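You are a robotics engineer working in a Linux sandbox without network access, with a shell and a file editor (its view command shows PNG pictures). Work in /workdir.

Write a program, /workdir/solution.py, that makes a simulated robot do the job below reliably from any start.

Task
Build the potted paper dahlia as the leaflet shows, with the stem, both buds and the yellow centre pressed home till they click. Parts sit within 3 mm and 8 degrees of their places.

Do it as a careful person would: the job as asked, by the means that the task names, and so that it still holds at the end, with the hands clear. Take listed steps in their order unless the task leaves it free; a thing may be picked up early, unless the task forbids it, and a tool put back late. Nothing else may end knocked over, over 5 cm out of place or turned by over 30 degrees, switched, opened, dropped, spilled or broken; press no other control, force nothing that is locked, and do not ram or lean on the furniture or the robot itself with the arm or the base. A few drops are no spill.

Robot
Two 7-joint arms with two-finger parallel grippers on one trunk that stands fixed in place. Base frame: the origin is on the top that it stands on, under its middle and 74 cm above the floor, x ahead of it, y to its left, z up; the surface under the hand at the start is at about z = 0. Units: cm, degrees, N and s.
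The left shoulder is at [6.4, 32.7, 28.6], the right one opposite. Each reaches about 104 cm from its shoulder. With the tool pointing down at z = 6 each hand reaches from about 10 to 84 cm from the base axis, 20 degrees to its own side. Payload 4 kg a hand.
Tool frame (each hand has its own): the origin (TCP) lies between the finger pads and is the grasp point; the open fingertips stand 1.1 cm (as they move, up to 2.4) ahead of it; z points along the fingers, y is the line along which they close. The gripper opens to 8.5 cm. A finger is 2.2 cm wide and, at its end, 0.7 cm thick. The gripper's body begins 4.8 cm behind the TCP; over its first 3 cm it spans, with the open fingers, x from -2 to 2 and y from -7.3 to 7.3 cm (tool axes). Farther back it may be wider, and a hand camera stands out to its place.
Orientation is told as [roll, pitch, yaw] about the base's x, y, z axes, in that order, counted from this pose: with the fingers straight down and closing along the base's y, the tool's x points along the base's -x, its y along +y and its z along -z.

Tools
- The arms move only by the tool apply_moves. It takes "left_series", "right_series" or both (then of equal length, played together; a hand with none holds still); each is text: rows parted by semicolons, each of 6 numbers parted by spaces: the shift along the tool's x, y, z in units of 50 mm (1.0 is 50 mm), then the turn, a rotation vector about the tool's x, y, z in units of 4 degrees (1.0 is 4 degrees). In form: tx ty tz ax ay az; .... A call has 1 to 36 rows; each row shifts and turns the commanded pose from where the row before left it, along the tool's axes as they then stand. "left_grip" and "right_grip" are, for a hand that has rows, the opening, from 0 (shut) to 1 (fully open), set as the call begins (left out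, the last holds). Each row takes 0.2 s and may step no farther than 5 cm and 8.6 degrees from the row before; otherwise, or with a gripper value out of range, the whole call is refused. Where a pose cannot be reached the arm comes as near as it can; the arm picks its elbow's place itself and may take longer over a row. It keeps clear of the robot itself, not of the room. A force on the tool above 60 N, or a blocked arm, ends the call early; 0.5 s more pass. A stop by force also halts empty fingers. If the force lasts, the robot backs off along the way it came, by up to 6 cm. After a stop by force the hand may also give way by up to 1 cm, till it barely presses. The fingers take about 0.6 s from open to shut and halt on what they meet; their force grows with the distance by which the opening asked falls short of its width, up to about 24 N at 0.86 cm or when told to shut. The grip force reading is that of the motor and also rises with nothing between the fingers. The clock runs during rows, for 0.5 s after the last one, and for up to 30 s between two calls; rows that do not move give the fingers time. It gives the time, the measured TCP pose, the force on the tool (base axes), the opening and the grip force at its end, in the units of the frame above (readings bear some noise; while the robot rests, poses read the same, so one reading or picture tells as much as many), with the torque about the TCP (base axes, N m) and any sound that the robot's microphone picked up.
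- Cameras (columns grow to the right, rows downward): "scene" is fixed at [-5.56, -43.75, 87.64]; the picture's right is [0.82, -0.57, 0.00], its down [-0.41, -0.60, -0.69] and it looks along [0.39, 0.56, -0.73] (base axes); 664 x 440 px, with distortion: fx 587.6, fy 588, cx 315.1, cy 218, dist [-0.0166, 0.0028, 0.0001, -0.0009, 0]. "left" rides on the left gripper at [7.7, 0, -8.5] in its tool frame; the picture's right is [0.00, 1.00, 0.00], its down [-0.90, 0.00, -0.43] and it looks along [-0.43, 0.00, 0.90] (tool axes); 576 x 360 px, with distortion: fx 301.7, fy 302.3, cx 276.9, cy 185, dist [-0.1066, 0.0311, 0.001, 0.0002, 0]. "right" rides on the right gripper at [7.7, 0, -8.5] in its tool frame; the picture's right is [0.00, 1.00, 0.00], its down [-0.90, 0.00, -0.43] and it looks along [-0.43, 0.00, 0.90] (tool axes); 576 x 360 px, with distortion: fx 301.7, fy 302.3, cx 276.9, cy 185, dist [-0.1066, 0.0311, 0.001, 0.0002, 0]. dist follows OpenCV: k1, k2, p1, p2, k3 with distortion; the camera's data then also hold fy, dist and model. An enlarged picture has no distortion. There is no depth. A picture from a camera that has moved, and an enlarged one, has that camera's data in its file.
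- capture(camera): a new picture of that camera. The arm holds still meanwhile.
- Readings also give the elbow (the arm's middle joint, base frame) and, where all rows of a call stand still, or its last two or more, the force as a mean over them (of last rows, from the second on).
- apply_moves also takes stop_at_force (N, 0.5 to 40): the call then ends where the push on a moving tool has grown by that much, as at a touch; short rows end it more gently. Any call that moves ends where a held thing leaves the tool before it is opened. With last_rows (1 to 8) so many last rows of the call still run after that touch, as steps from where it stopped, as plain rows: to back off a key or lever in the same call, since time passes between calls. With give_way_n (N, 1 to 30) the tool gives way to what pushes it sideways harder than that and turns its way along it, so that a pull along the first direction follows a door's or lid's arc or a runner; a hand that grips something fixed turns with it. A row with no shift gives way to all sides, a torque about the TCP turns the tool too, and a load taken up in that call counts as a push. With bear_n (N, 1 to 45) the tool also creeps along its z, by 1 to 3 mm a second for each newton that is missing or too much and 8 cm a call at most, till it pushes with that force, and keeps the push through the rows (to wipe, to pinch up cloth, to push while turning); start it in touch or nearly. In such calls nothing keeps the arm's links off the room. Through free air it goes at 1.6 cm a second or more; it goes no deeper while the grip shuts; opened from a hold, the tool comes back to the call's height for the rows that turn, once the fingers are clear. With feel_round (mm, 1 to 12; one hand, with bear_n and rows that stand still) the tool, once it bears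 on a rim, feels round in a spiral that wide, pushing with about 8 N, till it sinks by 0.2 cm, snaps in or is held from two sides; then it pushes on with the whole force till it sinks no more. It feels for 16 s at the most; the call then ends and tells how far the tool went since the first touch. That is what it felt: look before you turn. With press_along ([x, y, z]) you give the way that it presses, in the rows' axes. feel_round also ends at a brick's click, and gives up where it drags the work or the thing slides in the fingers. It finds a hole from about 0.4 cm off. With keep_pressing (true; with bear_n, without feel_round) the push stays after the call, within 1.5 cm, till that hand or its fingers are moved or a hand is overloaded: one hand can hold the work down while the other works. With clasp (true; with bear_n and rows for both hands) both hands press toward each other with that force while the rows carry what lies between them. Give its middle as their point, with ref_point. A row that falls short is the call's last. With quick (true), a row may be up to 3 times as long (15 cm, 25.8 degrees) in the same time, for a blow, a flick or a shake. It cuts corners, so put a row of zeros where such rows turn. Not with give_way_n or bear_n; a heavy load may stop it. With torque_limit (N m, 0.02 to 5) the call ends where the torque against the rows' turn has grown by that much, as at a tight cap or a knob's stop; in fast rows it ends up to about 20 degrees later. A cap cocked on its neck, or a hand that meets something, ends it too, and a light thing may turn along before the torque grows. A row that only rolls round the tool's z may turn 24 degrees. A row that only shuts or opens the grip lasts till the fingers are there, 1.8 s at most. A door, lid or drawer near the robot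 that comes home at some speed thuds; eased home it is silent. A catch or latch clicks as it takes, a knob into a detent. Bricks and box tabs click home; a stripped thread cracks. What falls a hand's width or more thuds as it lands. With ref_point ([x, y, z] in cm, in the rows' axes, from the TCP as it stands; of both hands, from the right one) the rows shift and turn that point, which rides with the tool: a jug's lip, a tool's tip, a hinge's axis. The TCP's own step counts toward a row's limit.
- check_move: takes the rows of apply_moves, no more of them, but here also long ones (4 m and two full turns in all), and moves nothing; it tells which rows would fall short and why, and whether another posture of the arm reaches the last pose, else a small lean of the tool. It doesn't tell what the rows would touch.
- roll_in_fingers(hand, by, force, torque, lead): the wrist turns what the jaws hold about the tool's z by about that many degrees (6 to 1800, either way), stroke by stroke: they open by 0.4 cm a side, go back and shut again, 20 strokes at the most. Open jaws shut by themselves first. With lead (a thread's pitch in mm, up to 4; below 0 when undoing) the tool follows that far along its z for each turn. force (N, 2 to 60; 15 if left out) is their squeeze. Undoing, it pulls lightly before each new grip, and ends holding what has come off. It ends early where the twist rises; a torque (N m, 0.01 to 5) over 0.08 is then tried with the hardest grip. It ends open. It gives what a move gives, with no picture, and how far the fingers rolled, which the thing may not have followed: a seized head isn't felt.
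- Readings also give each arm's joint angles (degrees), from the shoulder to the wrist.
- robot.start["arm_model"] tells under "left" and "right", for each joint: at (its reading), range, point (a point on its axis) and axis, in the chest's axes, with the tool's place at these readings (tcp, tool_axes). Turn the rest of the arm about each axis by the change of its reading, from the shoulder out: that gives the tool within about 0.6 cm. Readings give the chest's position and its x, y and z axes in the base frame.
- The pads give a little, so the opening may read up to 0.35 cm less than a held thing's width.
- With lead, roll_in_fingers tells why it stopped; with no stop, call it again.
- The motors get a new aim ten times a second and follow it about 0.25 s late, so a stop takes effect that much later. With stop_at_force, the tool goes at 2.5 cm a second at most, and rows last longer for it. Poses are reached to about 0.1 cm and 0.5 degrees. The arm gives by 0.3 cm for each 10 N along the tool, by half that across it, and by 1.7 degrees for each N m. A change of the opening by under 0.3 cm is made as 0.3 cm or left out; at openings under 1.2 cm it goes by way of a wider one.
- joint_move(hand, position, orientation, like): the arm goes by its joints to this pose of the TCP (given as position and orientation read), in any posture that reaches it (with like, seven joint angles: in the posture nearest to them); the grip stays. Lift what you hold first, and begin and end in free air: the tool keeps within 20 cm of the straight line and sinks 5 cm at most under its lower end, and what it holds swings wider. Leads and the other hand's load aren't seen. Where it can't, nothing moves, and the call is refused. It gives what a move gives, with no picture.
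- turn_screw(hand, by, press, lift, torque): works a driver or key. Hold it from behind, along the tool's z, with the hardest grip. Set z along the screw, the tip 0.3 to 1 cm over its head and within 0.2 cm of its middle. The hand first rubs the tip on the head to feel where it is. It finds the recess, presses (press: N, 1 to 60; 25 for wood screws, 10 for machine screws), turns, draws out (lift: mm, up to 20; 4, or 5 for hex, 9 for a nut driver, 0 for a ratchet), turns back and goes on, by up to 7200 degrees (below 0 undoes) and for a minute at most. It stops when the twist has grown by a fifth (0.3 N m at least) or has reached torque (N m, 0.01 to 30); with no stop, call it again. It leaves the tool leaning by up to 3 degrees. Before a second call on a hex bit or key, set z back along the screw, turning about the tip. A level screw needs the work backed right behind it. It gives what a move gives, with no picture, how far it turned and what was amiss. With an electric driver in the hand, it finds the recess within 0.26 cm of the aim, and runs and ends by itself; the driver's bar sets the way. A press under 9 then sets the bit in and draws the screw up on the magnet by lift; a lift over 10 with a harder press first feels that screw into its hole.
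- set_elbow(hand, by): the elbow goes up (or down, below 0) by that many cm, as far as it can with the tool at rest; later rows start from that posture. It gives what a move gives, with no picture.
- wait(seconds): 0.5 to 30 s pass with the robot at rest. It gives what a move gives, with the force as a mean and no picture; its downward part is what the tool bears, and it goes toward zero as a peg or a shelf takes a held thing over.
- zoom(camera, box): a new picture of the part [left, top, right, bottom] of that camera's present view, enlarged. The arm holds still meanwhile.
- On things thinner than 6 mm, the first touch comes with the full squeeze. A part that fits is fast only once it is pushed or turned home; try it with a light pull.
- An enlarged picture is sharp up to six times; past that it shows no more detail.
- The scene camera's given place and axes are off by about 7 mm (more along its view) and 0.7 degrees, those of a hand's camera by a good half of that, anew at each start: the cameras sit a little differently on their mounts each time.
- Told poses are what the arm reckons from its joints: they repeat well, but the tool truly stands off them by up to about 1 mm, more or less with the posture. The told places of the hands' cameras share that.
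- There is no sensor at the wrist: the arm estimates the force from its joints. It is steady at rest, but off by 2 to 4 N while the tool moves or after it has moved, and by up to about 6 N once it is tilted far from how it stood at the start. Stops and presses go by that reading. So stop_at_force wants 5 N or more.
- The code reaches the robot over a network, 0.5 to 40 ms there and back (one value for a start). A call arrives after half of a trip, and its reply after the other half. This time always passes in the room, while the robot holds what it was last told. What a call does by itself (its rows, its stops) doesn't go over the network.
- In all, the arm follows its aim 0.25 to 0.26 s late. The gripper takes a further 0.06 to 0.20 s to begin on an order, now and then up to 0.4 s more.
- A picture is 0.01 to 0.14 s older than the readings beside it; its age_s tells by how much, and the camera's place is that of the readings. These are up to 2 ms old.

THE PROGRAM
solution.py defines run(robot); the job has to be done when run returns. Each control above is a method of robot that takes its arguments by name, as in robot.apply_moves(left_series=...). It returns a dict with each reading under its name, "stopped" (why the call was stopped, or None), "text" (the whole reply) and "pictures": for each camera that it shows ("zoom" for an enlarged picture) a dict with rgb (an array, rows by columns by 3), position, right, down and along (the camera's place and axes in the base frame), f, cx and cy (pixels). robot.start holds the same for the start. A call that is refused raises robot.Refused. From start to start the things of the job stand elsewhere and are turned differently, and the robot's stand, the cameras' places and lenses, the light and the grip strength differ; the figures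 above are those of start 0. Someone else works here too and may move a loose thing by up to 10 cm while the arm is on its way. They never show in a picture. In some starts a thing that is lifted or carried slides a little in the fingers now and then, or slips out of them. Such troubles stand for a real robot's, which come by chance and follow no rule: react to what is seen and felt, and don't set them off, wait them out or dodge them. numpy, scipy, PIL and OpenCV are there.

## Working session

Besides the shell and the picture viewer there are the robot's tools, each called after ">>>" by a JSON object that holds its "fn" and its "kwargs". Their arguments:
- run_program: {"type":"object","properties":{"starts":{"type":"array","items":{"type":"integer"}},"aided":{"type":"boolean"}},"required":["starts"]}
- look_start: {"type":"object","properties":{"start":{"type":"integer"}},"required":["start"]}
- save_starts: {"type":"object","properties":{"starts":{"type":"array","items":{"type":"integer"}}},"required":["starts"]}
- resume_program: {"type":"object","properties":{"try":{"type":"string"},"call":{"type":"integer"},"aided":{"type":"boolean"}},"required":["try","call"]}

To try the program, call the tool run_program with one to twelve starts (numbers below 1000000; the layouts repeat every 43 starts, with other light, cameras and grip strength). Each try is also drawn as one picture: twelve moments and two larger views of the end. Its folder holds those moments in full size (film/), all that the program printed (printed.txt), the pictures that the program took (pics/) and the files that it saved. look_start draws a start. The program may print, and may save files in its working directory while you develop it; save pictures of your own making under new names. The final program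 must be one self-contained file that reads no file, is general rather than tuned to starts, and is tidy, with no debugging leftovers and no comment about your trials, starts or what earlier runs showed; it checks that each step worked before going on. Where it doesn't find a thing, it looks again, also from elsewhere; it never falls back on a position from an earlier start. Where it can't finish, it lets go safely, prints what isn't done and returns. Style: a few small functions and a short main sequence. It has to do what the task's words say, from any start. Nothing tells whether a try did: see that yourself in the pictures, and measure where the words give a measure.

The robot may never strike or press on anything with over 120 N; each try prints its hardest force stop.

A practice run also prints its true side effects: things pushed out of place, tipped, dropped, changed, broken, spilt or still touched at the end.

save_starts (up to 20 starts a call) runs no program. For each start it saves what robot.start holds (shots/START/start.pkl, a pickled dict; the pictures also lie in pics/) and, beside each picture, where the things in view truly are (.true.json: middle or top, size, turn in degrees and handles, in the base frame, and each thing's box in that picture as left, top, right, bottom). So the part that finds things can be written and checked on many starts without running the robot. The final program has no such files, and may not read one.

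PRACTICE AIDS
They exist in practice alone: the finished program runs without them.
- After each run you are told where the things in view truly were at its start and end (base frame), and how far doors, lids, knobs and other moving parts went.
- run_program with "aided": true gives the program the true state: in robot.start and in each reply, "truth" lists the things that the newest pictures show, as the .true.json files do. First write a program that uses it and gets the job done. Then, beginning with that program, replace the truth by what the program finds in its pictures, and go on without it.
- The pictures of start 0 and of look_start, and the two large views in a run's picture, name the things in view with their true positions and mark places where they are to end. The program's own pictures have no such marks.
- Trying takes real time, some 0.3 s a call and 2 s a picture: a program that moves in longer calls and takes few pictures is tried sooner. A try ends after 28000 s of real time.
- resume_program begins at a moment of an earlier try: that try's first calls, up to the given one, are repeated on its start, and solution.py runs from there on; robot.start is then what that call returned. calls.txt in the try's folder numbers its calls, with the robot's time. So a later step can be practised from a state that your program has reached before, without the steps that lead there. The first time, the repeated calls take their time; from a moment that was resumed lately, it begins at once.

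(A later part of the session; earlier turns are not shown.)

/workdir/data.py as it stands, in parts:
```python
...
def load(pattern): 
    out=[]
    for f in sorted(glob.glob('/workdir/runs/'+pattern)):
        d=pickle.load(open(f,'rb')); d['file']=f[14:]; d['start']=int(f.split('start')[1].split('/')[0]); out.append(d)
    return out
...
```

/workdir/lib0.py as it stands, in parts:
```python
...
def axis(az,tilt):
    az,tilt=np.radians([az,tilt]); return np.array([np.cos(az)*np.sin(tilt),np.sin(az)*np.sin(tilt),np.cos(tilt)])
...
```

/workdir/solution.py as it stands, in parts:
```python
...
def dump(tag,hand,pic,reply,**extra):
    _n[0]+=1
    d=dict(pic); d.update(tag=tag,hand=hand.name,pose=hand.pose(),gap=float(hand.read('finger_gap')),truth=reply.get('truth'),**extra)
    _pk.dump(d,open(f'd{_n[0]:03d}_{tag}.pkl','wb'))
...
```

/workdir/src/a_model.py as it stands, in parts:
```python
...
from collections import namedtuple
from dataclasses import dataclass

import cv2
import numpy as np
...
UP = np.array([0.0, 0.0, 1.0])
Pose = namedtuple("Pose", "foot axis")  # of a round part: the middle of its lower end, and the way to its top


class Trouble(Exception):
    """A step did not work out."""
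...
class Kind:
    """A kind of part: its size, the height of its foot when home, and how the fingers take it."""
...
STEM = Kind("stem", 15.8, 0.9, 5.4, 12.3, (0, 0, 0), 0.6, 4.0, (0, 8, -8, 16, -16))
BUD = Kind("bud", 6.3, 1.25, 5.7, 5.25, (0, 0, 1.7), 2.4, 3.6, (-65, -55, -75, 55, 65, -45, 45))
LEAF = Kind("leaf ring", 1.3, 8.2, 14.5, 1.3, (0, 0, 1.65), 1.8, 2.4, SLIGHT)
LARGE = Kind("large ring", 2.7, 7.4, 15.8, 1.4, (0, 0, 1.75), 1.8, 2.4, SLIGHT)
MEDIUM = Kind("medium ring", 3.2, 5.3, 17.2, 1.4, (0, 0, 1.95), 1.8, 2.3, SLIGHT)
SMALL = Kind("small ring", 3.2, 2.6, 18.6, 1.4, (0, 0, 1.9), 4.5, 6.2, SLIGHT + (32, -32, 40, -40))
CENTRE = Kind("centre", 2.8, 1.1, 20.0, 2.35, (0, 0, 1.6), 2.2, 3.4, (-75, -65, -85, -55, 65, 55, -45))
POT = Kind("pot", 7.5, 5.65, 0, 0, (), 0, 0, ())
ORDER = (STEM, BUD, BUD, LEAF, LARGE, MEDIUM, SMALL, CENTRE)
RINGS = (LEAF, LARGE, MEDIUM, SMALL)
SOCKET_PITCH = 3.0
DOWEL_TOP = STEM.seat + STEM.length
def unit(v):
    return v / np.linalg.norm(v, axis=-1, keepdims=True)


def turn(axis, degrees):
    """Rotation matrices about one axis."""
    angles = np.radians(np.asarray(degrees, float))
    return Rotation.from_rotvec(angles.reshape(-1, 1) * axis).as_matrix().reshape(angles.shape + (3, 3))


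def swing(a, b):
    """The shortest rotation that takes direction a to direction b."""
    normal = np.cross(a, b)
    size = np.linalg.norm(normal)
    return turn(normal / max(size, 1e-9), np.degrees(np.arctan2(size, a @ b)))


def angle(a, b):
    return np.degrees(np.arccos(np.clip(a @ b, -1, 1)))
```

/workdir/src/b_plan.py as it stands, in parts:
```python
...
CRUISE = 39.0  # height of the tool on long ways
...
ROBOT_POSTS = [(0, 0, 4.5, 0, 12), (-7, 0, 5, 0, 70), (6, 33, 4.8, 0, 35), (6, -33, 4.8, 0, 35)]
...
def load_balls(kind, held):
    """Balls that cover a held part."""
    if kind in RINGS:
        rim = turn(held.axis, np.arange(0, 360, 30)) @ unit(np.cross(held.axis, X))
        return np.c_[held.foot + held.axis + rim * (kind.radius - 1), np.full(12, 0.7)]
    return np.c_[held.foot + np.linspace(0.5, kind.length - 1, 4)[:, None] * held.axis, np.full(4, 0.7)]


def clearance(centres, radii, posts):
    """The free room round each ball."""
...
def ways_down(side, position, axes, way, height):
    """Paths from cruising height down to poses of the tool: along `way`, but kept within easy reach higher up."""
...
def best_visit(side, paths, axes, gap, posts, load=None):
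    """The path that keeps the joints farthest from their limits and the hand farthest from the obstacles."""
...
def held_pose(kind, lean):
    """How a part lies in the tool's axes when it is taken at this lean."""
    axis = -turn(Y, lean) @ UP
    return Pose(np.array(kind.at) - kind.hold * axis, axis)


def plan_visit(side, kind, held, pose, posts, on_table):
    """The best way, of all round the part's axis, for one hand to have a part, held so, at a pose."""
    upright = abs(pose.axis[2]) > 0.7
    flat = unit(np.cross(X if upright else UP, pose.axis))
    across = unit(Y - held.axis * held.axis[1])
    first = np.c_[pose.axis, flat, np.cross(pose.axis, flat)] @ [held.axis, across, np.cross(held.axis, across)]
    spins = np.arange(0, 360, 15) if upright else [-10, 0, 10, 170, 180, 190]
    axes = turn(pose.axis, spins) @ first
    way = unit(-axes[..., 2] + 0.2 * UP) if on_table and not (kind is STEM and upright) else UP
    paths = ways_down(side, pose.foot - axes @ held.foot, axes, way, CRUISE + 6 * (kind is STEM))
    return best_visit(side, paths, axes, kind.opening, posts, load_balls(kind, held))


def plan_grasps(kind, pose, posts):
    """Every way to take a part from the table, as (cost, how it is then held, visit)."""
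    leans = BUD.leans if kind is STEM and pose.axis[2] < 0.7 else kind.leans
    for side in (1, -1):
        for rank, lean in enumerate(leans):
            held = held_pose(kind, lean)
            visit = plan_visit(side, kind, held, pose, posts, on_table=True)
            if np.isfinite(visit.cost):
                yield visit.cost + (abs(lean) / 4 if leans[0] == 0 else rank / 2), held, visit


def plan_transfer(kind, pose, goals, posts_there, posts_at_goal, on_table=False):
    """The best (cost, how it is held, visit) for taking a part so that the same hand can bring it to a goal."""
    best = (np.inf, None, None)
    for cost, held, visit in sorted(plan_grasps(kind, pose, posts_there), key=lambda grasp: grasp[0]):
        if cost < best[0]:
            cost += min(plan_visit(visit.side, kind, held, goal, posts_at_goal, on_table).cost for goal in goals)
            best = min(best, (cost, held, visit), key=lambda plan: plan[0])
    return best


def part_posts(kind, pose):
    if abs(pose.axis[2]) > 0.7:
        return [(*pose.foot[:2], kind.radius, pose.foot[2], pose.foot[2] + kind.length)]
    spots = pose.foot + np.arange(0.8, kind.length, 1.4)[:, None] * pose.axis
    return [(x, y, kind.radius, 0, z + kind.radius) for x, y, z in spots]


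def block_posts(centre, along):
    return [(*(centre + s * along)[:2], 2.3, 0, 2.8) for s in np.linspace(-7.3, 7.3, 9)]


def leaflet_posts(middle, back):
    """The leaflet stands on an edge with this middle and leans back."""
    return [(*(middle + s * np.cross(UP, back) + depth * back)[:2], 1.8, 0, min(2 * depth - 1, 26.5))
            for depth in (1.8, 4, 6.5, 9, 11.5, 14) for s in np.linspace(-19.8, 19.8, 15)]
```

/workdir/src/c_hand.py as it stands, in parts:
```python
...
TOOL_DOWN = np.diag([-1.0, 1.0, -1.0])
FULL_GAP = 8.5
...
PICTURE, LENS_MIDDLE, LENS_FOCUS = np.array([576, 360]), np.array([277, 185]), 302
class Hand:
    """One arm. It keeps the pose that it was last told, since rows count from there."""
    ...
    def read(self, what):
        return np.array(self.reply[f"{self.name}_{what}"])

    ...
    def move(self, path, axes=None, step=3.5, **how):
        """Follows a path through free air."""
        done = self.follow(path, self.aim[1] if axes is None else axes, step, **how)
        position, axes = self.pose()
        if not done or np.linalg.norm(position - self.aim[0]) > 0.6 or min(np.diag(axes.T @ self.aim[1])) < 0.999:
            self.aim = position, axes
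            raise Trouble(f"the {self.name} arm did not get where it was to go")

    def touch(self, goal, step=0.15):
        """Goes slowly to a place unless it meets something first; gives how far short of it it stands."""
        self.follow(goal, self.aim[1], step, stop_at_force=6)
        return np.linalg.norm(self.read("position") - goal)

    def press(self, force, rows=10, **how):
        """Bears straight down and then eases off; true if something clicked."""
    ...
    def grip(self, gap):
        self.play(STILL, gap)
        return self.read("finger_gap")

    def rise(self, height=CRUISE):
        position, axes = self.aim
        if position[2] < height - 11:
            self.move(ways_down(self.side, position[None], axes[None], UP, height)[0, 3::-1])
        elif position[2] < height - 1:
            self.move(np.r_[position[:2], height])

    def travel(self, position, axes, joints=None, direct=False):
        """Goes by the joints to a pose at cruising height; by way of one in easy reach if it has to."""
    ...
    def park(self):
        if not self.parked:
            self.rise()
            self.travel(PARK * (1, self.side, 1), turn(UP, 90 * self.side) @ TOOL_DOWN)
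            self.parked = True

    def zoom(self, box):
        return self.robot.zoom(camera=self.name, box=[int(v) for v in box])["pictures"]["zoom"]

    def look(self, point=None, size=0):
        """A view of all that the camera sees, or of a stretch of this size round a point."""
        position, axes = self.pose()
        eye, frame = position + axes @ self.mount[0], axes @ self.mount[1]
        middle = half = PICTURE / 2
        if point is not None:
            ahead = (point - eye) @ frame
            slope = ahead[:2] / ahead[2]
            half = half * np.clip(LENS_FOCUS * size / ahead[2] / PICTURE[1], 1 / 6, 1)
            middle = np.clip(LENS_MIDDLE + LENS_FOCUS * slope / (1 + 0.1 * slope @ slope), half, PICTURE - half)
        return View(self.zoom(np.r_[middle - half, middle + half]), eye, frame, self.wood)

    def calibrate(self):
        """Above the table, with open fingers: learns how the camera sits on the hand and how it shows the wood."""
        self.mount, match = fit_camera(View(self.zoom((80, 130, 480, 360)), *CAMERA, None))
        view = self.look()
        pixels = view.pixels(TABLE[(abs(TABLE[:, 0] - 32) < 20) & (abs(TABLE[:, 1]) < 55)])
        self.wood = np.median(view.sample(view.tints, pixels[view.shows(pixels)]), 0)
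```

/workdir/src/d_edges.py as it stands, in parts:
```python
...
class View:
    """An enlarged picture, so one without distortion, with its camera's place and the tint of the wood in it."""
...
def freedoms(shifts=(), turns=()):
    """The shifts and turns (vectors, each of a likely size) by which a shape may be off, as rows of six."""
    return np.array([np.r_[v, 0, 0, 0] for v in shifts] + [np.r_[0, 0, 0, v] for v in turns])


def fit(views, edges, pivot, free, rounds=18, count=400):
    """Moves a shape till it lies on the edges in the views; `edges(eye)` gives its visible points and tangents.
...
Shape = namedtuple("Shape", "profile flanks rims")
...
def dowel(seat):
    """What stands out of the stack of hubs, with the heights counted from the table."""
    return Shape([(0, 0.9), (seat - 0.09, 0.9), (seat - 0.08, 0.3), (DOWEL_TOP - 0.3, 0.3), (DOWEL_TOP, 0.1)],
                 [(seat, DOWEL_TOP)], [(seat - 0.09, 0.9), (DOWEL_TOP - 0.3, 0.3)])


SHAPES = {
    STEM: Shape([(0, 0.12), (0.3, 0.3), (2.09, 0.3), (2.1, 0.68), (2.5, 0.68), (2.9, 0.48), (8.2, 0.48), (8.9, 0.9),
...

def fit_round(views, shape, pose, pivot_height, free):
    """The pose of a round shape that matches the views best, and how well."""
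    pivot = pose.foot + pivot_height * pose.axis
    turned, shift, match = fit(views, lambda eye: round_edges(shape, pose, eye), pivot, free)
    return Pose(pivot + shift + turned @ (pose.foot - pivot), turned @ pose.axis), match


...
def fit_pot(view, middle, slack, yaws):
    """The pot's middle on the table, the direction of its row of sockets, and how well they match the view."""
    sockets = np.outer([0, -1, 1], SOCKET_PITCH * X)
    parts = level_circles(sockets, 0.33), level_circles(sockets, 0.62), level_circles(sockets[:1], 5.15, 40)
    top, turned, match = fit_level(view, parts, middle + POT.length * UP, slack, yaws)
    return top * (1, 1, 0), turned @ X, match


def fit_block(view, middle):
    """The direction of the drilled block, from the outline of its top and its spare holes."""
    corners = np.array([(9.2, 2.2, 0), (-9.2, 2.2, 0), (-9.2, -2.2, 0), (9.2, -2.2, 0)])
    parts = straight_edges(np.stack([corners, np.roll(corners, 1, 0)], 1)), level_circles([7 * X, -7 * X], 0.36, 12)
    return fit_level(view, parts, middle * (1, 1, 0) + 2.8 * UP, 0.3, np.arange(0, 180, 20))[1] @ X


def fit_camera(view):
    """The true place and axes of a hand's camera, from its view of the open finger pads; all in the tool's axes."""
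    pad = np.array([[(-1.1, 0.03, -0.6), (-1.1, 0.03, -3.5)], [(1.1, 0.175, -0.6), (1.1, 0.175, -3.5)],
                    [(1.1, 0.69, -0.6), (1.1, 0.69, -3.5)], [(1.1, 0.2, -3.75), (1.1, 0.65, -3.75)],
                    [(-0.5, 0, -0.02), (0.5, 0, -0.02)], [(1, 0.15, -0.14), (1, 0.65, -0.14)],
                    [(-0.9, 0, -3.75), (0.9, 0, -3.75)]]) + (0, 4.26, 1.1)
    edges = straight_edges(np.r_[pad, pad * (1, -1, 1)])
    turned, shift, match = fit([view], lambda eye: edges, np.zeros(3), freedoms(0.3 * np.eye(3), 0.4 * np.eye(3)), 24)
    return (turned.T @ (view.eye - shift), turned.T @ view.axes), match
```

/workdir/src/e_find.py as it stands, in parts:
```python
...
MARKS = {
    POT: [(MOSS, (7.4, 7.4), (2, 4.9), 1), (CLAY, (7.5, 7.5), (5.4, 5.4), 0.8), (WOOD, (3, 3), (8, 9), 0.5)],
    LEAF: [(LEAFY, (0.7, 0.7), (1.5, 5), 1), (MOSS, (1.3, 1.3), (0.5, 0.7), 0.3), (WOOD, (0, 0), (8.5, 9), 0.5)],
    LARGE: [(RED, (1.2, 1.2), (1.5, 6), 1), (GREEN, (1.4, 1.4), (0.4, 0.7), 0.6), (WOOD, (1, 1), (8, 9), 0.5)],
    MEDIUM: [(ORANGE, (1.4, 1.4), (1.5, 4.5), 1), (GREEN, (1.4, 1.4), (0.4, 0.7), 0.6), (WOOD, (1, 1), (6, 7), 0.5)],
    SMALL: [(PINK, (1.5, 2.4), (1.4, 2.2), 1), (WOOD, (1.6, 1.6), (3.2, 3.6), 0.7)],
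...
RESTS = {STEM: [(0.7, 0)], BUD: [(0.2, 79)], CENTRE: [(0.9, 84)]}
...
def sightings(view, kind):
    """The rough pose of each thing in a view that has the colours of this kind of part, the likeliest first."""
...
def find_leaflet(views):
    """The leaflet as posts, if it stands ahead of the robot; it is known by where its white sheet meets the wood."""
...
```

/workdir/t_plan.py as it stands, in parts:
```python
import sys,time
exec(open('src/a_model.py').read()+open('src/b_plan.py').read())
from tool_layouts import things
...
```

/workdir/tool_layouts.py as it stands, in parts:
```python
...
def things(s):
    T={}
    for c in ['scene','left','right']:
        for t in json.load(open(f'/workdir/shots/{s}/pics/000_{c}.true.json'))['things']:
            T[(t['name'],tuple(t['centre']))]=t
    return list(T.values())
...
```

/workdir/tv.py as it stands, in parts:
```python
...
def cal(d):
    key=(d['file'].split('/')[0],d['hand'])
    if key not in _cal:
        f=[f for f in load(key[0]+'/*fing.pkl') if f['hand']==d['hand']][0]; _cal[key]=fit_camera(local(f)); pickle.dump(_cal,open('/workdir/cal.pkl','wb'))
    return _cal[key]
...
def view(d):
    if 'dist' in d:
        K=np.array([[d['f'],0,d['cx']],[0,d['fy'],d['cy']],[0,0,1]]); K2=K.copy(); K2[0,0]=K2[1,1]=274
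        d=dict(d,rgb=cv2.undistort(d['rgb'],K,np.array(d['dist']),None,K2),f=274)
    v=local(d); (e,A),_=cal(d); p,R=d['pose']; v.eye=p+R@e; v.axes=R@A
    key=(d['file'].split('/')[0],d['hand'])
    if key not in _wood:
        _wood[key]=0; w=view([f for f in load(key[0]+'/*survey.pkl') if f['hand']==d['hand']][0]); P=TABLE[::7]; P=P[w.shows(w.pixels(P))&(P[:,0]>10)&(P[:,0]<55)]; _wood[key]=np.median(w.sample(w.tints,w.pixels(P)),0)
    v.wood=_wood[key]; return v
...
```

```bash
cd /workdir && python3 - <<'EOF'
s=open('src/c_hand.py').read()
old=s[s.index('    def look('):s.index('    def calibrate')]
s=s.replace(old,'''    def look(self, points=None, margin=0):
        """A view of all that the camera sees, or an enlarged one of some points and a margin round them."""
        position, axes = self.pose()
        eye, frame = position + axes @ self.mount[0], axes @ self.mount[1]
        middle = half = PICTURE / 2
        if points is not None:
            ahead = (np.atleast_2d(points) - eye) @ frame
            slopes = ahead[:, :2] / ahead[:, 2:]
            pixels = LENS_MIDDLE + LENS_FOCUS * slopes / (1 + 0.1 * (slopes ** 2).sum(1, keepdims=True))
            reach = np.ptp(pixels, axis=0) / 2 + LENS_FOCUS * margin / ahead[:, 2].mean()
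            half = half * np.clip((reach / half).max(), 1 / 6, 1)
            middle = np.clip((pixels.min(0) + pixels.max(0)) / 2, half, PICTURE - half)
        return View(self.zoom(np.r_[middle - half, middle + half]), eye, frame, self.wood)

''')
s=s.replace("        self.mount, match = fit_camera(","        self.mount = fit_camera(")
open('src/c_hand.py','w').write(s)

s=open('src/d_edges.py').read()
s=s.replace("    return (turned.T @ (view.eye - shift), turned.T @ view.axes), match","    return turned.T @ (view.eye - shift), turned.T @ view.axes")
s=s.replace("    turned, shift, match = fit([view], lambda eye: edges, np.zeros(3)","    turned, shift, _ = fit([view], lambda eye: edges, np.zeros(3)")
s=s.replace('''SHAPES = {''','''SOCKET = Shape([(0, 0.62), (POT.length, 0.62)], [], [(POT.length, 0.62), (POT.length, 0.33)])
SHAPES = {''')
open('src/d_edges.py','w').write(s)
s=open('tv.py').read().replace("(e,A),_=cal(d)","e,A=cal(d)"); open('tv.py','w').write(s)

s=open('src/a_model.py').read()
s=s.replace('Kind("centre", 2.8, 1.1, 20.0, 2.35, (0, 0, 1.6), 2.2, 3.4, (-75, -65, -85, -55, 65, 55, -45))','Kind("centre", 2.8, 1.1, 20.0, 2.2, (-0.5, 0, 1.75), 2.2, 3.4, (-70, -78, -62))')
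s=s.replace('''Pose = namedtuple("Pose", "foot axis")  # of a round part: the middle of its lower end, and the way to its top


class Trouble''','''

class Pose(NamedTuple):
    """Of a round part: the middle of its lower end, and the way to its top."""
    foot: np.ndarray
    axis: np.ndarray

    def at(self, heights):
        return self.foot + np.multiply.outer(heights, self.axis)

    def lies(self):
        return abs(self.axis[2]) < 0.7


class Trouble''').replace("from dataclasses import dataclass\n","from dataclasses import dataclass\nfrom typing import NamedTuple\n")
open('src/a_model.py','w').write(s)

s=open('src/b_plan.py').read()
old=s[s.index('def plan_visit'):s.index('def block_posts')]
s=s.replace(old,'''def plan_visit(side, kind, held, pose, posts, on_table):
    """The best way, of all round the part's axis, for one hand to have a part, held so, at a pose."""
    flat = unit(np.cross(UP if pose.lies() else X, pose.axis))
    across = unit(Y - held.axis * held.axis[1])
    first = np.c_[pose.axis, flat, np.cross(pose.axis, flat)] @ [held.axis, across, np.cross(held.axis, across)]
    axes = turn(pose.axis, [0, -10, 10, 180, 170, 190] if pose.lies() else np.arange(0, 360, 15)) @ first
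    ways = np.tile(UP, (len(axes), 1))
    if on_table and pose.lies():
        axes = axes[axes[:, 2, 2].argsort()[:3]]
        axes, ways = np.r_[axes, axes], np.r_[unit(0.2 * UP - axes[..., 2]), ways[:3]]
    paths = ways_down(side, pose.foot - axes @ held.foot, axes, ways, CRUISE + 6 * (kind is STEM))
    return best_visit(side, paths, axes, kind.opening, posts, load_balls(kind, held))


def plan_grasps(kind, pose, posts, leans):
    """Every way to take a part from the table, as (cost, how it is then held, visit)."""
    for side in (1, -1):
        for rank, lean in enumerate(leans):
            held = held_pose(kind, lean)
            visit = plan_visit(side, kind, held, pose, posts, on_table=True)
            if np.isfinite(visit.cost):
                yield visit.cost + (abs(lean) / 4 if leans[0] == 0 else rank), held, visit


def plan_transfer(kind, grasps, goals, posts, on_table=False):
    """Of these grasps, the best (cost, how it is held, visit) with which the same hand can bring the part to a goal."""
    best = (np.inf, None, None)
    for cost, held, visit in sorted(grasps, key=lambda grasp: grasp[0]):
        if cost < best[0]:
            cost += min(plan_visit(visit.side, kind, held, goal, posts, on_table).cost for goal in goals)
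            best = min(best, (cost, held, visit), key=lambda plan: plan[0])
    return best


def part_posts(kind, pose):
    if pose.lies():
        return [(x, y, kind.radius, 0, z + kind.radius) for x, y, z in pose.at(np.arange(0.8, kind.length, 1.3))]
    return [(*pose.foot[:2], kind.radius, *sorted(pose.at([0, kind.length])[:, 2]))]


''')
open('src/b_plan.py','w').write(s)
EOF
rm cal.pkl
cat > src/f_bench.py <<'EOF'
# ---------------------------------------------------------------- keeping track of the table

# Places to look from: the hand's side, x, y towards that side, and the way its camera faces. The first four see it all.
LOOKOUTS = [(side, x, y, yaw) for group in ([(34, 8, 90), (34, 40, 90)], [(34, 36, -90), (40, 16, 180), (22, 20, 0)],
                                            [(42, 50, 180), (22, 50, 0), (48, 12, 90), (20, 22, 90)])
            for side in (1, -1) for x, y, yaw in group]
GOOD_MATCH = 0.27


@dataclass(eq=False)
class Part:
    kind: Kind
    pose: Pose


def outline(kind, pose):
    """Two points between which a part's fitted edges lie."""
    return pose.at([1.3, 1.3] if kind in RINGS else [0, kind.length])


def measure(hand, kind, guess, slack, spins=(0,)):
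    """The pose of a part that rests within about `slack` of a guess, from an enlarged picture; and how well it fits."""
    ends = outline(kind, guess)
    view, middle = hand.look(ends, 1.4 + 2 * slack), ends.mean(0)
    free = freedoms([slack * X, slack * Y, 0.04 * UP], [30 * slack * UP] if guess.lies() else [])
    guesses = [Pose(middle + spin @ (guess.foot - middle), spin @ guess.axis) for spin in turn(UP, spins)]
    return max((fit_round([view], SHAPES[kind], pose, middle, free) for pose in guesses), key=lambda found: found[1])


class Bench:
    """The two hands, and what is known of the things on the table."""

    def __init__(self, robot):
        self.hands = {side: Hand(robot, side) for side in (1, -1)}
        self.done = 0               # so many parts are built in
        self.loose = []             # the other parts, as far as they have been seen
        self.pot = self.row = None  # the pot's middle, and the direction of its row of sockets
        self.sockets = [1, -1]      # the side sockets that are free
        self.leaflet, self.block = [], []

    def seats(self, kind):
        return [Pose(self.pot + SOCKET_PITCH * n * self.row + kind.seat * UP, UP)
                for n in (self.sockets if kind is BUD else [0])]

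    def posts(self, done, without=None):
        """The obstacles as they stand once so many parts are built in."""
        posts = self.leaflet + self.block
        for part in self.loose:
            if part is not without and part.kind in ORDER[done:]:
                posts += part_posts(part.kind, part.pose)
        if self.pot is not None:
            posts += part_posts(POT, Pose(self.pot, UP))
            for kind in set(ORDER[:done]):
                places = [n for n in (1, -1) if done > 2 or n not in self.sockets] if kind is BUD else [0]
                for n in places:
                    posts += part_posts(kind, Pose(self.pot + SOCKET_PITCH * n * self.row + kind.seat * UP, UP))
        return posts

    def posts_at_seat(self, kind, done, without=None):
        """The same, less the flower for the parts that go on top of it."""
        return [post for post in self.posts(done, without) if kind in (STEM, BUD) or post[3] < 5]

    def lacks(self, kind):
        if kind is POT:
            return self.pot is None
        known = self.loose + [hand.load for hand in self.hands.values() if hand.load]
        return sum(part.kind is kind for part in known) < ORDER[self.done:].count(kind)

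    def use(self, side):
        """A hand at cruising height, with the other one out of its way."""
        self.hands[-side].park()
        self.hands[side].rise()
        return self.hands[side]

    def scan(self, hand):
        """Looks, from where a hand is, for all that is missing."""
        view = hand.look()
        for kind in MARKS:
            for guess in sightings(view, kind) if self.lacks(kind) else ():
                room = clearance(guess.at(np.array([1.0])), 0, ROBOT_POSTS + self.posts(self.done))[0]
                if self.lacks(kind) and (room > 0.3 or kind is STEM and room < 0 and self.block):
                    self.examine(hand, view, kind, guess)
        return view

    def examine(self, hand, view, kind, guess):
        """Takes note of a thing if a closer look bears out that it is of this kind."""
        if kind is POT:
            middle, row, match = fit_pot(hand.look(guess.at(POT.length), 7), guess.foot, 0.4, np.arange(0, 180, 20))
            if match > GOOD_MATCH:
                self.pot, self.row = middle, row
            return
        pose, match = measure(hand, kind, guess, 0.5, np.arange(0, 360, 40) if kind is CENTRE else (0,))
        if match > GOOD_MATCH:
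            self.loose.append(Part(kind, pose))
            if kind is STEM and not pose.lies():
                self.block = block_posts(pose.foot, fit_block(view, pose.foot))

    def look_from(self, side, x, y, yaw):
        hand = self.use(side)
        hand.travel(np.array([x, y * side, 42.0]), turn(UP, yaw * side) @ TOOL_DOWN)
        if hand.read("finger_gap") < FULL_GAP - 0.2:
            hand.grip(FULL_GAP)
        if hand.wood is None:
            hand.calibrate()
        return self.scan(hand)

    def survey(self):
        for hand in self.hands.values():
            hand.rise()
        for hand in sorted(self.hands.values(), key=lambda hand: -hand.side * hand.aim[0][1]):
            hand.park()
        self.leaflet = find_leaflet([self.look_from(*lookout) for lookout in LOOKOUTS[:4]])

    def find(self, kind):
        """Looks from one place after another till no thing of this kind is missing."""
        for side, *lookout in LOOKOUTS:
            if self.lacks(kind) and not self.hands[side].load:
                self.look_from(side, *lookout)
        if self.lacks(kind):
            raise Trouble(f"the {kind.name} is nowhere to be seen")


EOF
cat > src/g_steps.py <<'EOF'
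# ---------------------------------------------------------------- taking, moving and building in

Load = namedtuple("Load", "kind held visit origin")  # a held part, its pose in the tool, and where it came from
ANY_LEAN = tuple(sign * lean for lean in (79, 65, 95, 55, 110, 45, 125) for sign in (-1, 1))
PRESS = {STEM: 30, BUD: 26, CENTRE: 24}


def tool_pose(axes, held, goal):
    """The pose of the tool, turned the least from `axes`, at which a part held so is at a goal."""
    axes = swing(axes @ held.axis, goal.axis) @ axes
    return goal.foot - axes @ held.foot, axes


def check_grip(hand):
    """Measures how the part lies in the fingers."""
    kind, held = hand.load[:2]
    position, axes = hand.pose()
    guess = Pose(position + axes @ held.foot, axes @ held.axis)
    view = hand.look(outline(kind, guess), 1.8)
    free = freedoms(axes.T * [[0.2], [0.05], [0.2]], axes.T * [[1.5], [4], [1.5]])
    pose, match = fit_round([view], SHAPES[kind], guess, guess.at(kind.hold), free)
    if match < 0.2:
        raise Trouble(f"the {kind.name} does not lie in the fingers as it should")
    hand.load = hand.load._replace(held=Pose((pose.foot - position) @ axes, pose.axis @ axes))


def take(bench, part, held, visit):
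    """Takes a part from the table and lifts it to cruising height."""
    kind, hand = part.kind, bench.use(visit.side)
    hand.travel(visit.path[0], visit.axes, visit.joints)
    hand.move(visit.path[1:4], gap=kind.opening)
    pose, match = measure(hand, kind, part.pose, 0.3)
    bench.loose.remove(part)
    if match < GOOD_MATCH:
        hand.move(visit.path[2::-1], gap=FULL_GAP)
        bench.scan(hand)
        raise Trouble(f"the {kind.name} is no longer where it was")
    position, axes = tool_pose(visit.axes, held, pose)
    way = unit(visit.path[4] - visit.path[5])
    hand.move(position + 4 * way, axes)
    if hand.touch(position + 0.8 * way, step=0.5) > 0.3 or hand.touch(position - 0.12 * way * (kind in RINGS)) > 0.5:
        raise Trouble(f"something is in the way of the fingers at the {kind.name}")
    if hand.reply["stopped"]:
        hand.move(hand.aim[0] + 0.05 * way)
    if abs(hand.grip(0) - kind.width + 0.1) > 0.4:
        raise Trouble(f"the fingers missed the {kind.name}")
    hand.load = Load(kind, Pose((pose.foot - hand.pose()[0]) @ axes, held.axis), visit, pose)
    hand.move(position + 4 * way, step=1.5)
    hand.move(visit.path[3::-1])
    check_grip(hand)


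def carry(hand, goals, posts, on_table=False):
    """Brings the held part to 10 cm from the goal that is easiest to reach; gives that goal and the visit."""
    kind, held = hand.load[:2]
    visit, goal = min(((plan_visit(hand.side, kind, held, goal, posts, on_table), goal) for goal in goals),
                      key=lambda plan: plan[0].cost)
    if not np.isfinite(visit.cost):
        raise Trouble(f"the {kind.name} can't be brought to its place as it is held")
    hand.travel(visit.path[0], visit.axes, visit.joints)
    hand.move(visit.path[1:4])
    return goal, visit


def let_go(hand):
    kind, hand.load = hand.load.kind, None
    hand.grip(kind.opening)


def put_down(bench, hand, spot, visit):
    """From 10 cm above a spot, sets the held part down on the table."""
    kind = hand.load.kind
    position, axes = tool_pose(hand.aim[1], hand.load.held, spot)
    way = unit(visit.path[4] - visit.path[5])
    hand.move(position + 4 * way, axes)
    if hand.touch(position + 0.8 * way, step=0.5) < 0.3:
        hand.touch(position - 0.1 * way)
    let_go(hand)
    hand.move(hand.aim[0] + 4 * way, step=1.5)
    hand.move(visit.path[3::-1], gap=FULL_GAP)
    bench.scan(hand)


def plan_part(bench, part, done):
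    """The best (cost, how it is held, visit) for building in a part once so many others are in."""
    grasps = plan_grasps(part.kind, part.pose, bench.posts(done, part), part.kind.leans)
    return plan_transfer(part.kind, grasps, bench.seats(part.kind), bench.posts_at_seat(part.kind, done, part))


def free_spots(bench, part):
    """Poses on open table from which a part could be built in, the roomiest first."""
    kind, done = part.kind, max(ORDER.index(part.kind), bench.done)
    posts = [(x, y, radius, 0, 30) for x, y, radius, _, _ in bench.posts(done, part) + bench.posts(bench.done, part)]
    places = np.stack(np.meshgrid(np.arange(22, 50, 3.0), np.arange(-39, 40, 3.0), 0), -1).reshape(-1, 3)
    room = np.minimum(clearance(places + UP, kind.radius, posts + ROBOT_POSTS), 9)
    room -= np.linalg.norm(places - (35, bench.pot[1] / 2, 0), axis=1) / 15
    middle = part.pose.at(kind.length / 2) * (1, 1, 0)
    others = [other for other in bench.loose if other is not part]
    for place in places[np.argsort(-room)[:12:2]]:
        for spin in turn(UP, [0, 60, -60, 120, -120, 180] if part.pose.lies() else [0]):
            spot = Pose(place + spin @ (part.pose.foot - middle), spin @ part.pose.axis)
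            if plan_part(bench, Part(kind, spot), done)[0] < 15:
                yield spot


def make_room(bench):
    """Moves each part that could not be built in from where it lies, when its turn comes, onto open table."""
    for part in list(bench.loose):
        if part.kind is STEM and not part.pose.lies():
            continue
        if plan_part(bench, part, max(ORDER.index(part.kind), bench.done))[0] > 25:
            posts = bench.posts(bench.done, part)
            grasps = list(plan_grasps(part.kind, part.pose, posts, ANY_LEAN if part.pose.lies() else part.kind.leans))
            for spot in free_spots(bench, part) if grasps else ():
                cost, held, visit = plan_transfer(part.kind, grasps, [spot], posts, on_table=True)
                if np.isfinite(cost):
                    take(bench, part, held, visit)
                    hand = bench.hands[visit.side]
                    put_down(bench, hand, *carry(hand, [spot], posts, on_table=True))
                    break


def sight_seat(hand, seat, mouth):
    """Measures where the socket or the dowel's tip is, from just above it; gives the seat below it."""
    kind = hand.load.kind
    tip, (hover, axes) = np.r_[seat.foot[:2], mouth], hand.aim
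    if kind in RINGS:
        views = []
        for side in (1, -1):
            hand.move(tip - axes @ (6.5, 10.5 * side, 8.5))
            views.append(hand.look([tip, seat.foot], 1.8))
        hand.move(hover)
    else:
        views = [hand.look(tip, 2)]
    shape, lean = (SOCKET, 0.01) if kind in (STEM, BUD) else (dowel(kind.seat), 0.6)
    free = freedoms([0.35 * X, 0.35 * Y, 0.05 * UP], [lean * X, lean * Y])
    pose, match = fit_round(views, shape, Pose(tip * (1, 1, 0), UP), tip, free)
    return Pose(np.r_[pose.at(mouth)[:2], kind.seat], UP), match


def enter(bench, hand, seat):
    """Gets the held part into its socket, or onto the dowel, and as far down as it goes freely."""
    kind = hand.load.kind
    mouth = POT.length if kind in (STEM, BUD) else DOWEL_TOP
    depth = mouth - kind.seat
    for _ in range(3):
        position, axes = tool_pose(hand.aim[1], hand.load.held, seat)
        hand.move(position + (depth + 3) * UP, axes)
        expected, (seat, match) = seat, sight_seat(hand, seat, mouth)
        if match < 0.2:
            bench.pot = None
            raise Trouble("the pot is no longer where it was")
        bench.pot = bench.pot + seat.foot - expected.foot
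        check_grip(hand)
        position, axes = tool_pose(hand.aim[1], hand.load.held, seat)
        hand.move(position + (depth + 0.6) * UP, axes, step=1.5)
        left = hand.touch(position - 0.1 * UP) - 0.1
        if left > depth - 0.5:
            hand.press(9, rows=3, feel_round=5)
            left = hand.aim[0][2] - position[2]
        if left < depth - 0.5:
            return left
        hand.move(hand.aim[0] + 1.5 * UP, step=1.5)
    raise Trouble(f"the {kind.name} does not go in")


def build_in(bench, kind):
    """Fetches the next part and sets it in its place."""
    for wanted in (POT, kind):
        bench.find(wanted)
    make_room(bench)
    bench.find(kind)
    plans = [(*plan_part(bench, part, bench.done), part) for part in bench.loose if part.kind is kind]
    cost, held, visit, part = min(plans, key=lambda plan: plan[0])
    if not np.isfinite(cost):
        raise Trouble(f"no hand can bring the {kind.name} to its place")
    take(bench, part, held, visit)
    hand = bench.hands[visit.side]
    seat, visit = carry(hand, bench.seats(kind), bench.posts_at_seat(kind, bench.done))
    socket = round((seat.foot - bench.pot) @ bench.row / SOCKET_PITCH)
    left = enter(bench, hand, seat)
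    home = hand.press(PRESS[kind]) or hand.press(PRESS[kind] + 8) if kind in PRESS else left < 0.3
    let_go(hand)
    hand.move(hand.aim[0] + (4 if kind is BUD else 8) * UP, step=1.5)
    hand.move(visit.path[3::-1])
    if not home:
        print("NOT HOME", kind.name)
    bench.done += 1
    if socket:
        bench.sockets.remove(socket)


def recover(bench):
    """Puts back what a hand still holds, and lifts both hands clear."""
    for hand in bench.hands.values():
        if hand.load:
            visit, origin = hand.load.visit, hand.load.origin
            hand.rise()
            hand.travel(visit.path[0], visit.axes, visit.joints)
            hand.move(visit.path[1:4])
            put_down(bench, hand, origin, visit)
        elif not hand.parked:
            hand.grip(max(hand.read("finger_gap") + 0.7, 2.4).clip(0, FULL_GAP))
            hand.rise()


def run(robot):
    bench = Bench(robot)
    bench.survey()
    troubles = 0
    while bench.done < len(ORDER) and troubles < 6:
        try:
            build_in(bench, ORDER[bench.done])
        except Trouble as trouble:
            print(trouble)
            troubles += 1
            recover(bench)
    for hand in bench.hands.values():
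        hand.park()
    if bench.done < len(ORDER):
        print("not built in:", ", ".join(kind.name for kind in ORDER[bench.done:]))
EOF
python3 - <<'EOF'
s=open('/workdir/src/d_edges.py').read()
s=s.replace('''def fit_round(views, shape, pose, pivot_height, free):''','''def fit_round(views, shape, pose, pivot, free):''').replace("    pivot = pose.foot + pivot_height * pose.axis\n","")
open('/workdir/src/d_edges.py','w').write(s)
s=open('/workdir/src/g_steps.py').read()
s=s.replace("    others = [other for other in bench.loose if other is not part]\n","").replace("max(hand.read(\"finger_gap\") + 0.7, 2.4).clip(0, FULL_GAP)","np.clip(hand.read(\"finger_gap\") + 0.7, 2.4, FULL_GAP)")
open('/workdir/src/g_steps.py','w').write(s)
EOF
cat > dbg.py <<'EOF'


# ================= development logging =================
import pickle as _pk, functools as _ft, time as _tm, traceback as _tb
_S=dict(n=0,truth={},ctx=[],t=0,calls=0,views=[])
_NAMES={'dahlia stem':STEM,'dahlia bud':BUD,'leaf ring':LEAF,'large petal ring':LARGE,'medium petal ring':MEDIUM,'small petal ring':SMALL,'dahlia centre':CENTRE,'plaster-filled pot':POT}
def _log(*a):
    with open('log.txt','a') as f: print(f"[{_S['calls']:3d} {_S['t']:4.0f}]",*a,file=f)
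def _r(v,n=2): return '('+' '.join(f'{x:.{n}f}' for x in np.atleast_1d(v))+')'
class _Spy:
    def __init__(s,r): s._r=r; s.start=r.start; s.Refused=r.Refused
    def __getattr__(s,name):
        def f(**k):
            try: d=getattr(s._r,name)(**k)
            except s._r.Refused as e: _S['calls']+=1; _log('REFUSED',name,str(e)[:150]); raise
            _S['calls']+=1; _S['t']=d.get('time_s',_S['t'])
            if 'pictures' in d and d['pictures']: _S['truth']=d.get('truth') or []
            h='left' if any(x.startswith('left') for x in k) or k.get('hand')=='left' else 'right'
            if name!='zoom' and (d['stopped'] or d.get('heard') or 'bear_n' in k and k['bear_n']>1 or 'stop_at_force' in k):
                _log('   ',h,{a:b for a,b in k.items() if a in('bear_n','feel_round','stop_at_force')},_r(d[h+'_position']),'F',_r(d[h+'_wrist_force'],0),'gap',d[h+'_finger_gap'],'heard',d.get('heard'),'|',str(d['stopped'])[:110],*[f'{a}={b}' for a,b in d.items() if 'felt' in a or 'feel' in a])
            return d
        return f
_look=Hand.look
def _look2(self,points=None,margin=0):
    v=_look(self,points,margin); _S['n']+=1; v.n=_S['n']; v.truth=_S['truth']; v.tool=self.pose()
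    _pk.dump(dict(rgb=v.rgb.astype(np.uint8),f=v.focus,cx=v.middle[0],cy=v.middle[1],eye=v.eye,axes=v.axes,wood=v.wood,truth=v.truth,pose=v.tool,hand=self.name,ctx=list(_S['ctx']),load=self.load and (self.load.kind.name,*self.load.held)),open(f'v{v.n:03d}.pkl','wb'))
    return v
Hand.look=_look2
def _true(name,near):
    T=[t for t in _S['truth'] if _NAMES.get(t['name']) is name]
    return min(T,key=lambda t:np.linalg.norm(t['centre']-near)) if T else None
_fr=fit_round
def fit_round(views,shape,pose,pivot,free):
    p,q=_fr(views,shape,pose,pivot,free); k=[k for k,s in SHAPES.items() if s is shape]
    with open('fits.pkl','ab') as f: _pk.dump(dict(views=[v.n for v in views],shape=tuple(shape),guess=tuple(pose),pivot=pivot,free=free,pose=tuple(p),match=q,ctx=list(_S['ctx'])),f)
    _S['fit']=(views[-1].n,p,q); return p,q
def _cmp(kind,p):
    c=p.at(kind.length/2); t=_true(kind,c)
    return f"mid {_r(c)} tilt {angle(p.axis,UP):.0f} az {np.degrees(np.arctan2(-p.axis[1],-p.axis[0])):.0f}"+(f" ERR {_r(c-t['centre'])} tilt {t['tilt']} yaw {t['yaw']}" if t else '')
def _wrap(name,after=None,before=None):
    f=globals()[name]
    def g(*a,**k):
        _S['ctx'].append(name)
        try:
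            if before: before(*a,**k)
            r=f(*a,**k)
            if after: after(r,*a,**k)
            return r
        except Trouble as e:
            if not getattr(e,'seen',0): _log('TROUBLE',name,e); e.seen=1
            raise
        finally: _S['ctx'].pop()
    globals()[name]=g
_wrap('measure',lambda r,h,k,g,s,*a:_log(f"measure v{_S['n']}",h.name,k.name,s,f'q {r[1]:.2f}',_cmp(k,r[0])))
def _cg(r,h):
    k,held=h.load[:2]; _log(f"grip v{_S['n']}",k.name,f"q {_S['fit'][2]:.2f}",'at',_r(held.at(k.hold)),'lean',_r([np.degrees(np.arctan2(-held.axis[0],-held.axis[2])),np.degrees(np.arcsin(held.axis[1]))],1),_cmp(k,_S['fit'][1]))
_wrap('check_grip',_cg)
def _ss(r,h,seat,mouth):
    t=_true(POT,seat.foot) if h.load.kind is STEM else _true(STEM,seat.foot) if h.load.kind is not BUD else None
    _log(f"seat v{_S['n']}",f'q {r[1]:.2f}',_r(r[0].foot),'moved',_r(r[0].foot-seat.foot),'ERR '+_r((r[0].foot-t['centre'])[:2])+f" tilt {t['tilt']}" if t else '')
_wrap('sight_seat',_ss)
_wrap('take',before=lambda b,p,held,v:_log('TAKE',p.kind.name,v.side,f'cost {v.cost:.1f} lean {np.degrees(np.arctan2(-held.axis[0],-held.axis[2])):.0f}',_r(v.path[-1],1)))
_wrap('carry',lambda r,*a,**k:_log(f'carried cost {r[1].cost:.1f}',_r(r[1].path[-1],1)))
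_wrap('enter',lambda r,*a:_log('entered, left',r))
_wrap('fit_pot',lambda r,*a:_log(f"pot v{_S['n']}",_r(r[0]),_r(r[1]),f'q {r[2]:.2f}'))
_wrap('put_down',before=lambda b,h,s,v:_log('PUT DOWN',h.load.kind.name,_r(s.foot,1)))
for _n in ('build_in','recover','make_room'): _wrap(_n)
_run=run
def run(robot):
    t0=_tm.time()
    try: _run(_Spy(robot))
    except Exception: _log(_tb.format_exc()); raise
    finally: _log('END real',round(_tm.time()-t0),'cpu',round(_tm.process_time()),'pictures',_S['n'])
EOF
cat > mk.sh <<'EOF'
#!/bin/bash
cd /workdir; cat src/a_model.py src/b_plan.py src/d_edges.py src/e_find.py src/c_hand.py src/f_bench.py src/g_steps.py > clean.py
if [ "$1" = final ]; then cp clean.py solution.py; else cat clean.py dbg.py > solution.py; fi
python3 -c "import solution" && (python3 -m pyflakes clean.py 2>/dev/null; wc -l clean.py)
EOF
chmod +x mk.sh; ./mk.sh
cat > t_room.py <<'EOF'
import sys,time
import clean as c
from clean import *
from tool_layouts import things
NAMES={'dahlia stem':STEM,'dahlia bud':BUD,'leaf ring':LEAF,'large petal ring':LARGE,'medium petal ring':MEDIUM,'small petal ring':SMALL,'dahlia centre':CENTRE}
def tpose(t,k):
    az,ti=np.radians([t['yaw']+180,t['tilt']]); a=np.array([np.cos(az)*np.sin(ti),np.sin(az)*np.sin(ti),np.cos(ti)])
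    p=np.array(t['centre'])-a*k.length/2; p[2]=RESTS.get(k,[(0,0)])[0][0]; return Pose(p,a)
def bench(s):
    b=Bench.__new__(Bench); T=things(s); pot=[t for t in T if 'pot' in t['name']][0]
    b.pot=np.array(pot['centre'])*[1,1,0]; b.row=turn(UP,pot['yaw'])@X; b.done=0; b.sockets=[1,-1]; b.leaflet=[];b.block=[]; b.hands={1:1,-1:-1}
    b.loose=[Part(NAMES[t['name']],tpose(t,NAMES[t['name']])) for t in T if t['name'] in NAMES]
    for t in T:
        if t['name']=='leaflet': k=turn(UP,t['yaw']+90)@X; b.leaflet=leaflet_posts(np.array(t['centre'])-9.65*k,k)
        if t['name']=='drilled block': b.block=block_posts(np.array(t['centre']),turn(UP,t['yaw'])@X)
    return b
out=[]; cur={}
lean=lambda h:np.degrees(np.arctan2(-h.axis[0],-h.axis[2]))
def take(b,p,h,v): b.loose.remove(p); cur['k']=p.kind; out.append(f'[move {p.kind.name[:3]} {lean(h):.0f}/{v.cost:.0f}]')
c.take=take; c.carry=lambda h,g,p,on_table:(g[0],None); c.put_down=lambda b,h,s,v:b.loose.append(Part(cur['k'],s))
def layout(s):
    b=bench(s); out.clear(); t0=time.time()
    for k in ORDER:
        make_room(b)
        P=[(*plan_part(b,p,b.done),p) for p in b.loose if p.kind is k]
        if not P: out.append('absent'); b.done+=1; continue
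        cost,h,v,p=min(P,key=lambda p:p[0]); b.loose.remove(p)
        if np.isfinite(cost):
            out.append(f"{k.name[:3]}:{'RL'[v.side>0]}{lean(h):.0f}/{cost:.0f}")
            if k is BUD: g=min(b.seats(k),key=lambda g:plan_visit(v.side,k,h,g,b.posts_at_seat(k,b.done),False).cost); b.sockets.remove(round((g.foot-b.pot)@b.row/3))
        else: out.append(k.name+':NONE')
        b.done+=1
    print(s,' '.join(out),f'{time.time()-t0:.0f}s',flush=True)
if __name__=='__main__':
    for s in map(int,sys.argv[1:]): layout(s)
EOF
export OMP_NUM_THREADS=1; python3 t_room.py $(seq 0 21) > o1.txt 2>&1 & python3 t_room.py $(seq 22 42) > o2.txt 2>&1; wait; cat o1.txt o2.txt
```

```text
986 clean.py
0 ste:L-0/1 bud:L-65/1 bud:R-75/2 lea:L18/7 lar:L-0/0 med:L-0/0 sma:R-0/1 cen:L-78/11 8s
1 ste:R-0/1 bud:L-65/0 bud:L-75/9 lea:L-0/0 lar:L6/2 med:R-0/0 sma:R-0/0 cen:R-78/5 8s
2 ste:R-0/1 bud:R55/4 bud:L-65/5 lea:R12/3 lar:L6/2 med:R-0/0 sma:R-0/0 absent 9s
3 [move sma 6/1] ste:R-0/1 bud:L-65/0 bud:R-75/13 lea:R-0/0 lar:R6/3 med:R-0/0 sma:R-0/0 cen:R-70/1 10s
4 [move cen 79/0] ste:L-0/1 bud:R-65/3 bud:L-75/4 lea:R-0/0 lar:L-0/0 med:R-0/0 sma:R-0/0 cen:L-70/1 9s
5 [move bud 79/6] ste:L-0/1 bud:L-75/3 bud:R-75/4 lea:R6/2 lar:L-0/0 med:R24/11 sma:L18/11 cen:L-70/3 3s
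6 [move cen 79/8] ste:L-0/2 bud:L-65/1 bud:R-65/3 lea:R-0/0 lar:L-0/0 med:L-0/0 sma:L-0/0 cen:L-70/3 9s
7 ste:R-0/1 bud:R-65/2 bud:L-75/10 lea:L18/6 lar:L-0/0 med:R-0/0 sma:R-0/0 cen:L-70/1 8s
8 ste:L-0/2 bud:R-65/1 bud:R-65/2 lea:L-0/0 lar:L-0/0 med:R-0/0 sma:R-0/1 cen:R-70/1 9s
9 ste:R-0/1 bud:R-65/1 bud:L-75/9 lea:L12/6 lar:L12/5 med:R-0/0 sma:R-0/0 cen:R-70/0 10s
10 ste:R-0/1 bud:R-75/3 bud:R65/9 lea:R-12/5 lar:L6/5 med:R-0/0 sma:L-0/3 cen:R-70/1 9s
11 [move cen 79/13] ste:L-0/1 bud:R-65/1 bud:L-75/6 lea:R-0/1 lar:L-0/0 med:L-0/0 sma:R12/6 cen:L-70/4 8s
12 ste:R-0/2 bud:R-65/0 bud:L-65/3 lea:L6/3 lar:L-0/2 med:L-0/1 sma:R-0/1 absent 9s
13 ste:L-0/1 bud:R-65/2 bud:L-75/3 lea:R-6/2 lar:L-0/0 med:R-0/1 sma:R-0/0 cen:L-62/9 9s
14 [move cen 79/1] ste:R-0/1 bud:L-65/2 bud:R-65/5 lea:L6/3 lar:L-0/1 med:R-0/0 sma:L-0/0 cen:L-78/8 9s
15 ste:R-0/1 bud:R-65/2 bud:R-55/5 lea:R-0/0 lar:R12/4 med:R-0/0 sma:R12/4 cen:R-70/2 9s
16 ste:R-0/1 bud:R-65/1 bud:L-65/2 lea:R6/2 lar:L-0/0 med:L-0/0 sma:R-0/0 cen:R-70/1 9s
17 ste:R-0/1 bud:R-65/1 bud:L-65/15 lea:R12/3 lar:L-0/0 med:L-0/0 sma:R-0/0 cen:L-70/1 10s
18 ste:L-0/1 bud:R-65/2 bud:L-75/3 lea:L-0/0 lar:L-0/0 med:R-0/0 sma:R-0/0 cen:R-78/10 9s
19 ste:R-0/1 bud:R-65/1 bud:L65/4 lea:R-0/0 lar:L-0/0 med:L-0/0 sma:R24/6 cen:R-78/3 9s
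20 ste:R-0/1 bud:L-65/0 bud:NONE lea:R-0/0 lar:L-0/0 med:R-0/0 sma:R-0/0 cen:L-78/3 9s
21 [move bud -95/5] ste:L-0/1 bud:R-65/0 bud:L-75/6 lea:L24/9 lar:L-0/0 med:R-6/2 sma:R6/3 cen:R-70/1 9s
22 [move cen 79/1] ste:R-0/1 bud:L-65/2 bud:R-65/3 lea:L6/2 lar:L-0/0 med:R-0/0 sma:R-0/0 cen:R-70/2 9s
23 [move cen -79/3] ste:R-0/2 bud:R-65/0 bud:L-75/7 lea:L6/3 lar:L-0/2 med:R-0/0 sma:R-0/0 cen:L-78/3 9s
24 ste:L-0/1 bud:R-65/1 bud:R-65/1 lea:L-0/0 lar:L-0/0 med:R-0/0 sma:R-0/3 cen:R-70/0 8s
25 ste:R-0/1 bud:R-75/3 bud:R-55/5 lea:L-0/1 lar:L-0/0 med:L-0/0 absent absent 5s
26 [move cen 79/1] ste:L-0/1 bud:R-65/1 bud:L-65/2 lea:L18/7 lar:L-0/0 med:R-0/0 sma:R-0/4 cen:L-78/2 9s
27 ste:R-0/1 bud:R-65/1 bud:L-65/12 lea:R6/2 lar:L-0/0 med:L-0/0 sma:R-0/0 cen:L-70/1 9s
28 ste:R-0/1 bud:L-75/3 bud:R-75/8 lea:R-6/2 lar:L-0/0 med:R-0/0 sma:R-0/0 cen:R-78/5 9s
29 [move cen 79/0] ste:R-0/1 bud:R-65/1 bud:L-65/8 lea:L6/2 lar:L-0/0 med:R-0/1 sma:R-0/0 cen:R-78/11 9s
30 ste:L-0/2 bud:L-75/3 bud:R65/14 lea:L12/5 lar:L-0/0 med:L-0/0 sma:R-0/0 cen:R-70/5 9s
31 ste:L-0/1 bud:R-75/9 bud:R-75/12 lea:L6/2 lar:L-0/0 med:R-0/1 sma:R-0/0 cen:R-70/2 9s
32 ste:L-0/2 bud:R-65/0 bud:R-65/16 lea:L-0/0 lar:L-0/0 med:R6/3 sma:R6/2 cen:R-70/0 8s
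33 ste:R-0/1 bud:R-75/2 bud:R-75/4 lea:R-18/5 lar:R6/2 med:R-0/0 sma:R-0/0 cen:R-78/2 9s
34 ste:L-0/1 bud:R-65/1 bud:L-75/5 lea:L12/4 lar:L-0/0 med:L-0/0 sma:R-0/0 cen:R-78/4 9s
35 ste:L-0/1 bud:R-65/1 bud:L-65/3 lea:L6/2 lar:L-0/0 med:L-0/0 sma:R-0/0 cen:L-70/1 9s
36 ste:R-0/1 bud:R-75/3 bud:NONE lea:L-0/1 lar:L-0/0 med:L-0/0 sma:R-0/0 cen:R-78/11 9s
37 ste:R-0/1 bud:R-65/1 bud:NONE lea:L-0/1 lar:L-0/0 med:R-0/0 sma:R-0/0 cen:L-78/2 9s
38 [move cen -79/0] ste:R-0/1 bud:R-65/1 bud:L-65/2 lea:R-6/2 lar:L-0/0 med:R-0/2 sma:R-0/0 cen:R-78/1 9s
39 ste:L-0/2 bud:R-65/0 bud:L-75/5 lea:L6/2 lar:L-0/1 med:L-0/1 sma:R-6/2 cen:R-70/4 10s
40 ste:R-0/2 bud:R-65/1 bud:R-75/3 lea:L12/5 lar:L-0/1 med:R6/9 sma:R12/3 cen:R-70/2 9s
41 [move cen 79/5] ste:L-0/1 bud:R-75/4 bud:L-75/11 lea:L12/3 lar:L-0/0 med:R-0/0 sma:R-0/0 cen:R-70/0 9s
42 ste:L-0/1 bud:L-75/4 bud:L55/20 lea:L6/2 lar:L-0/0 med:R-0/0 sma:R-0/0 cen:L-70/1 10s
```

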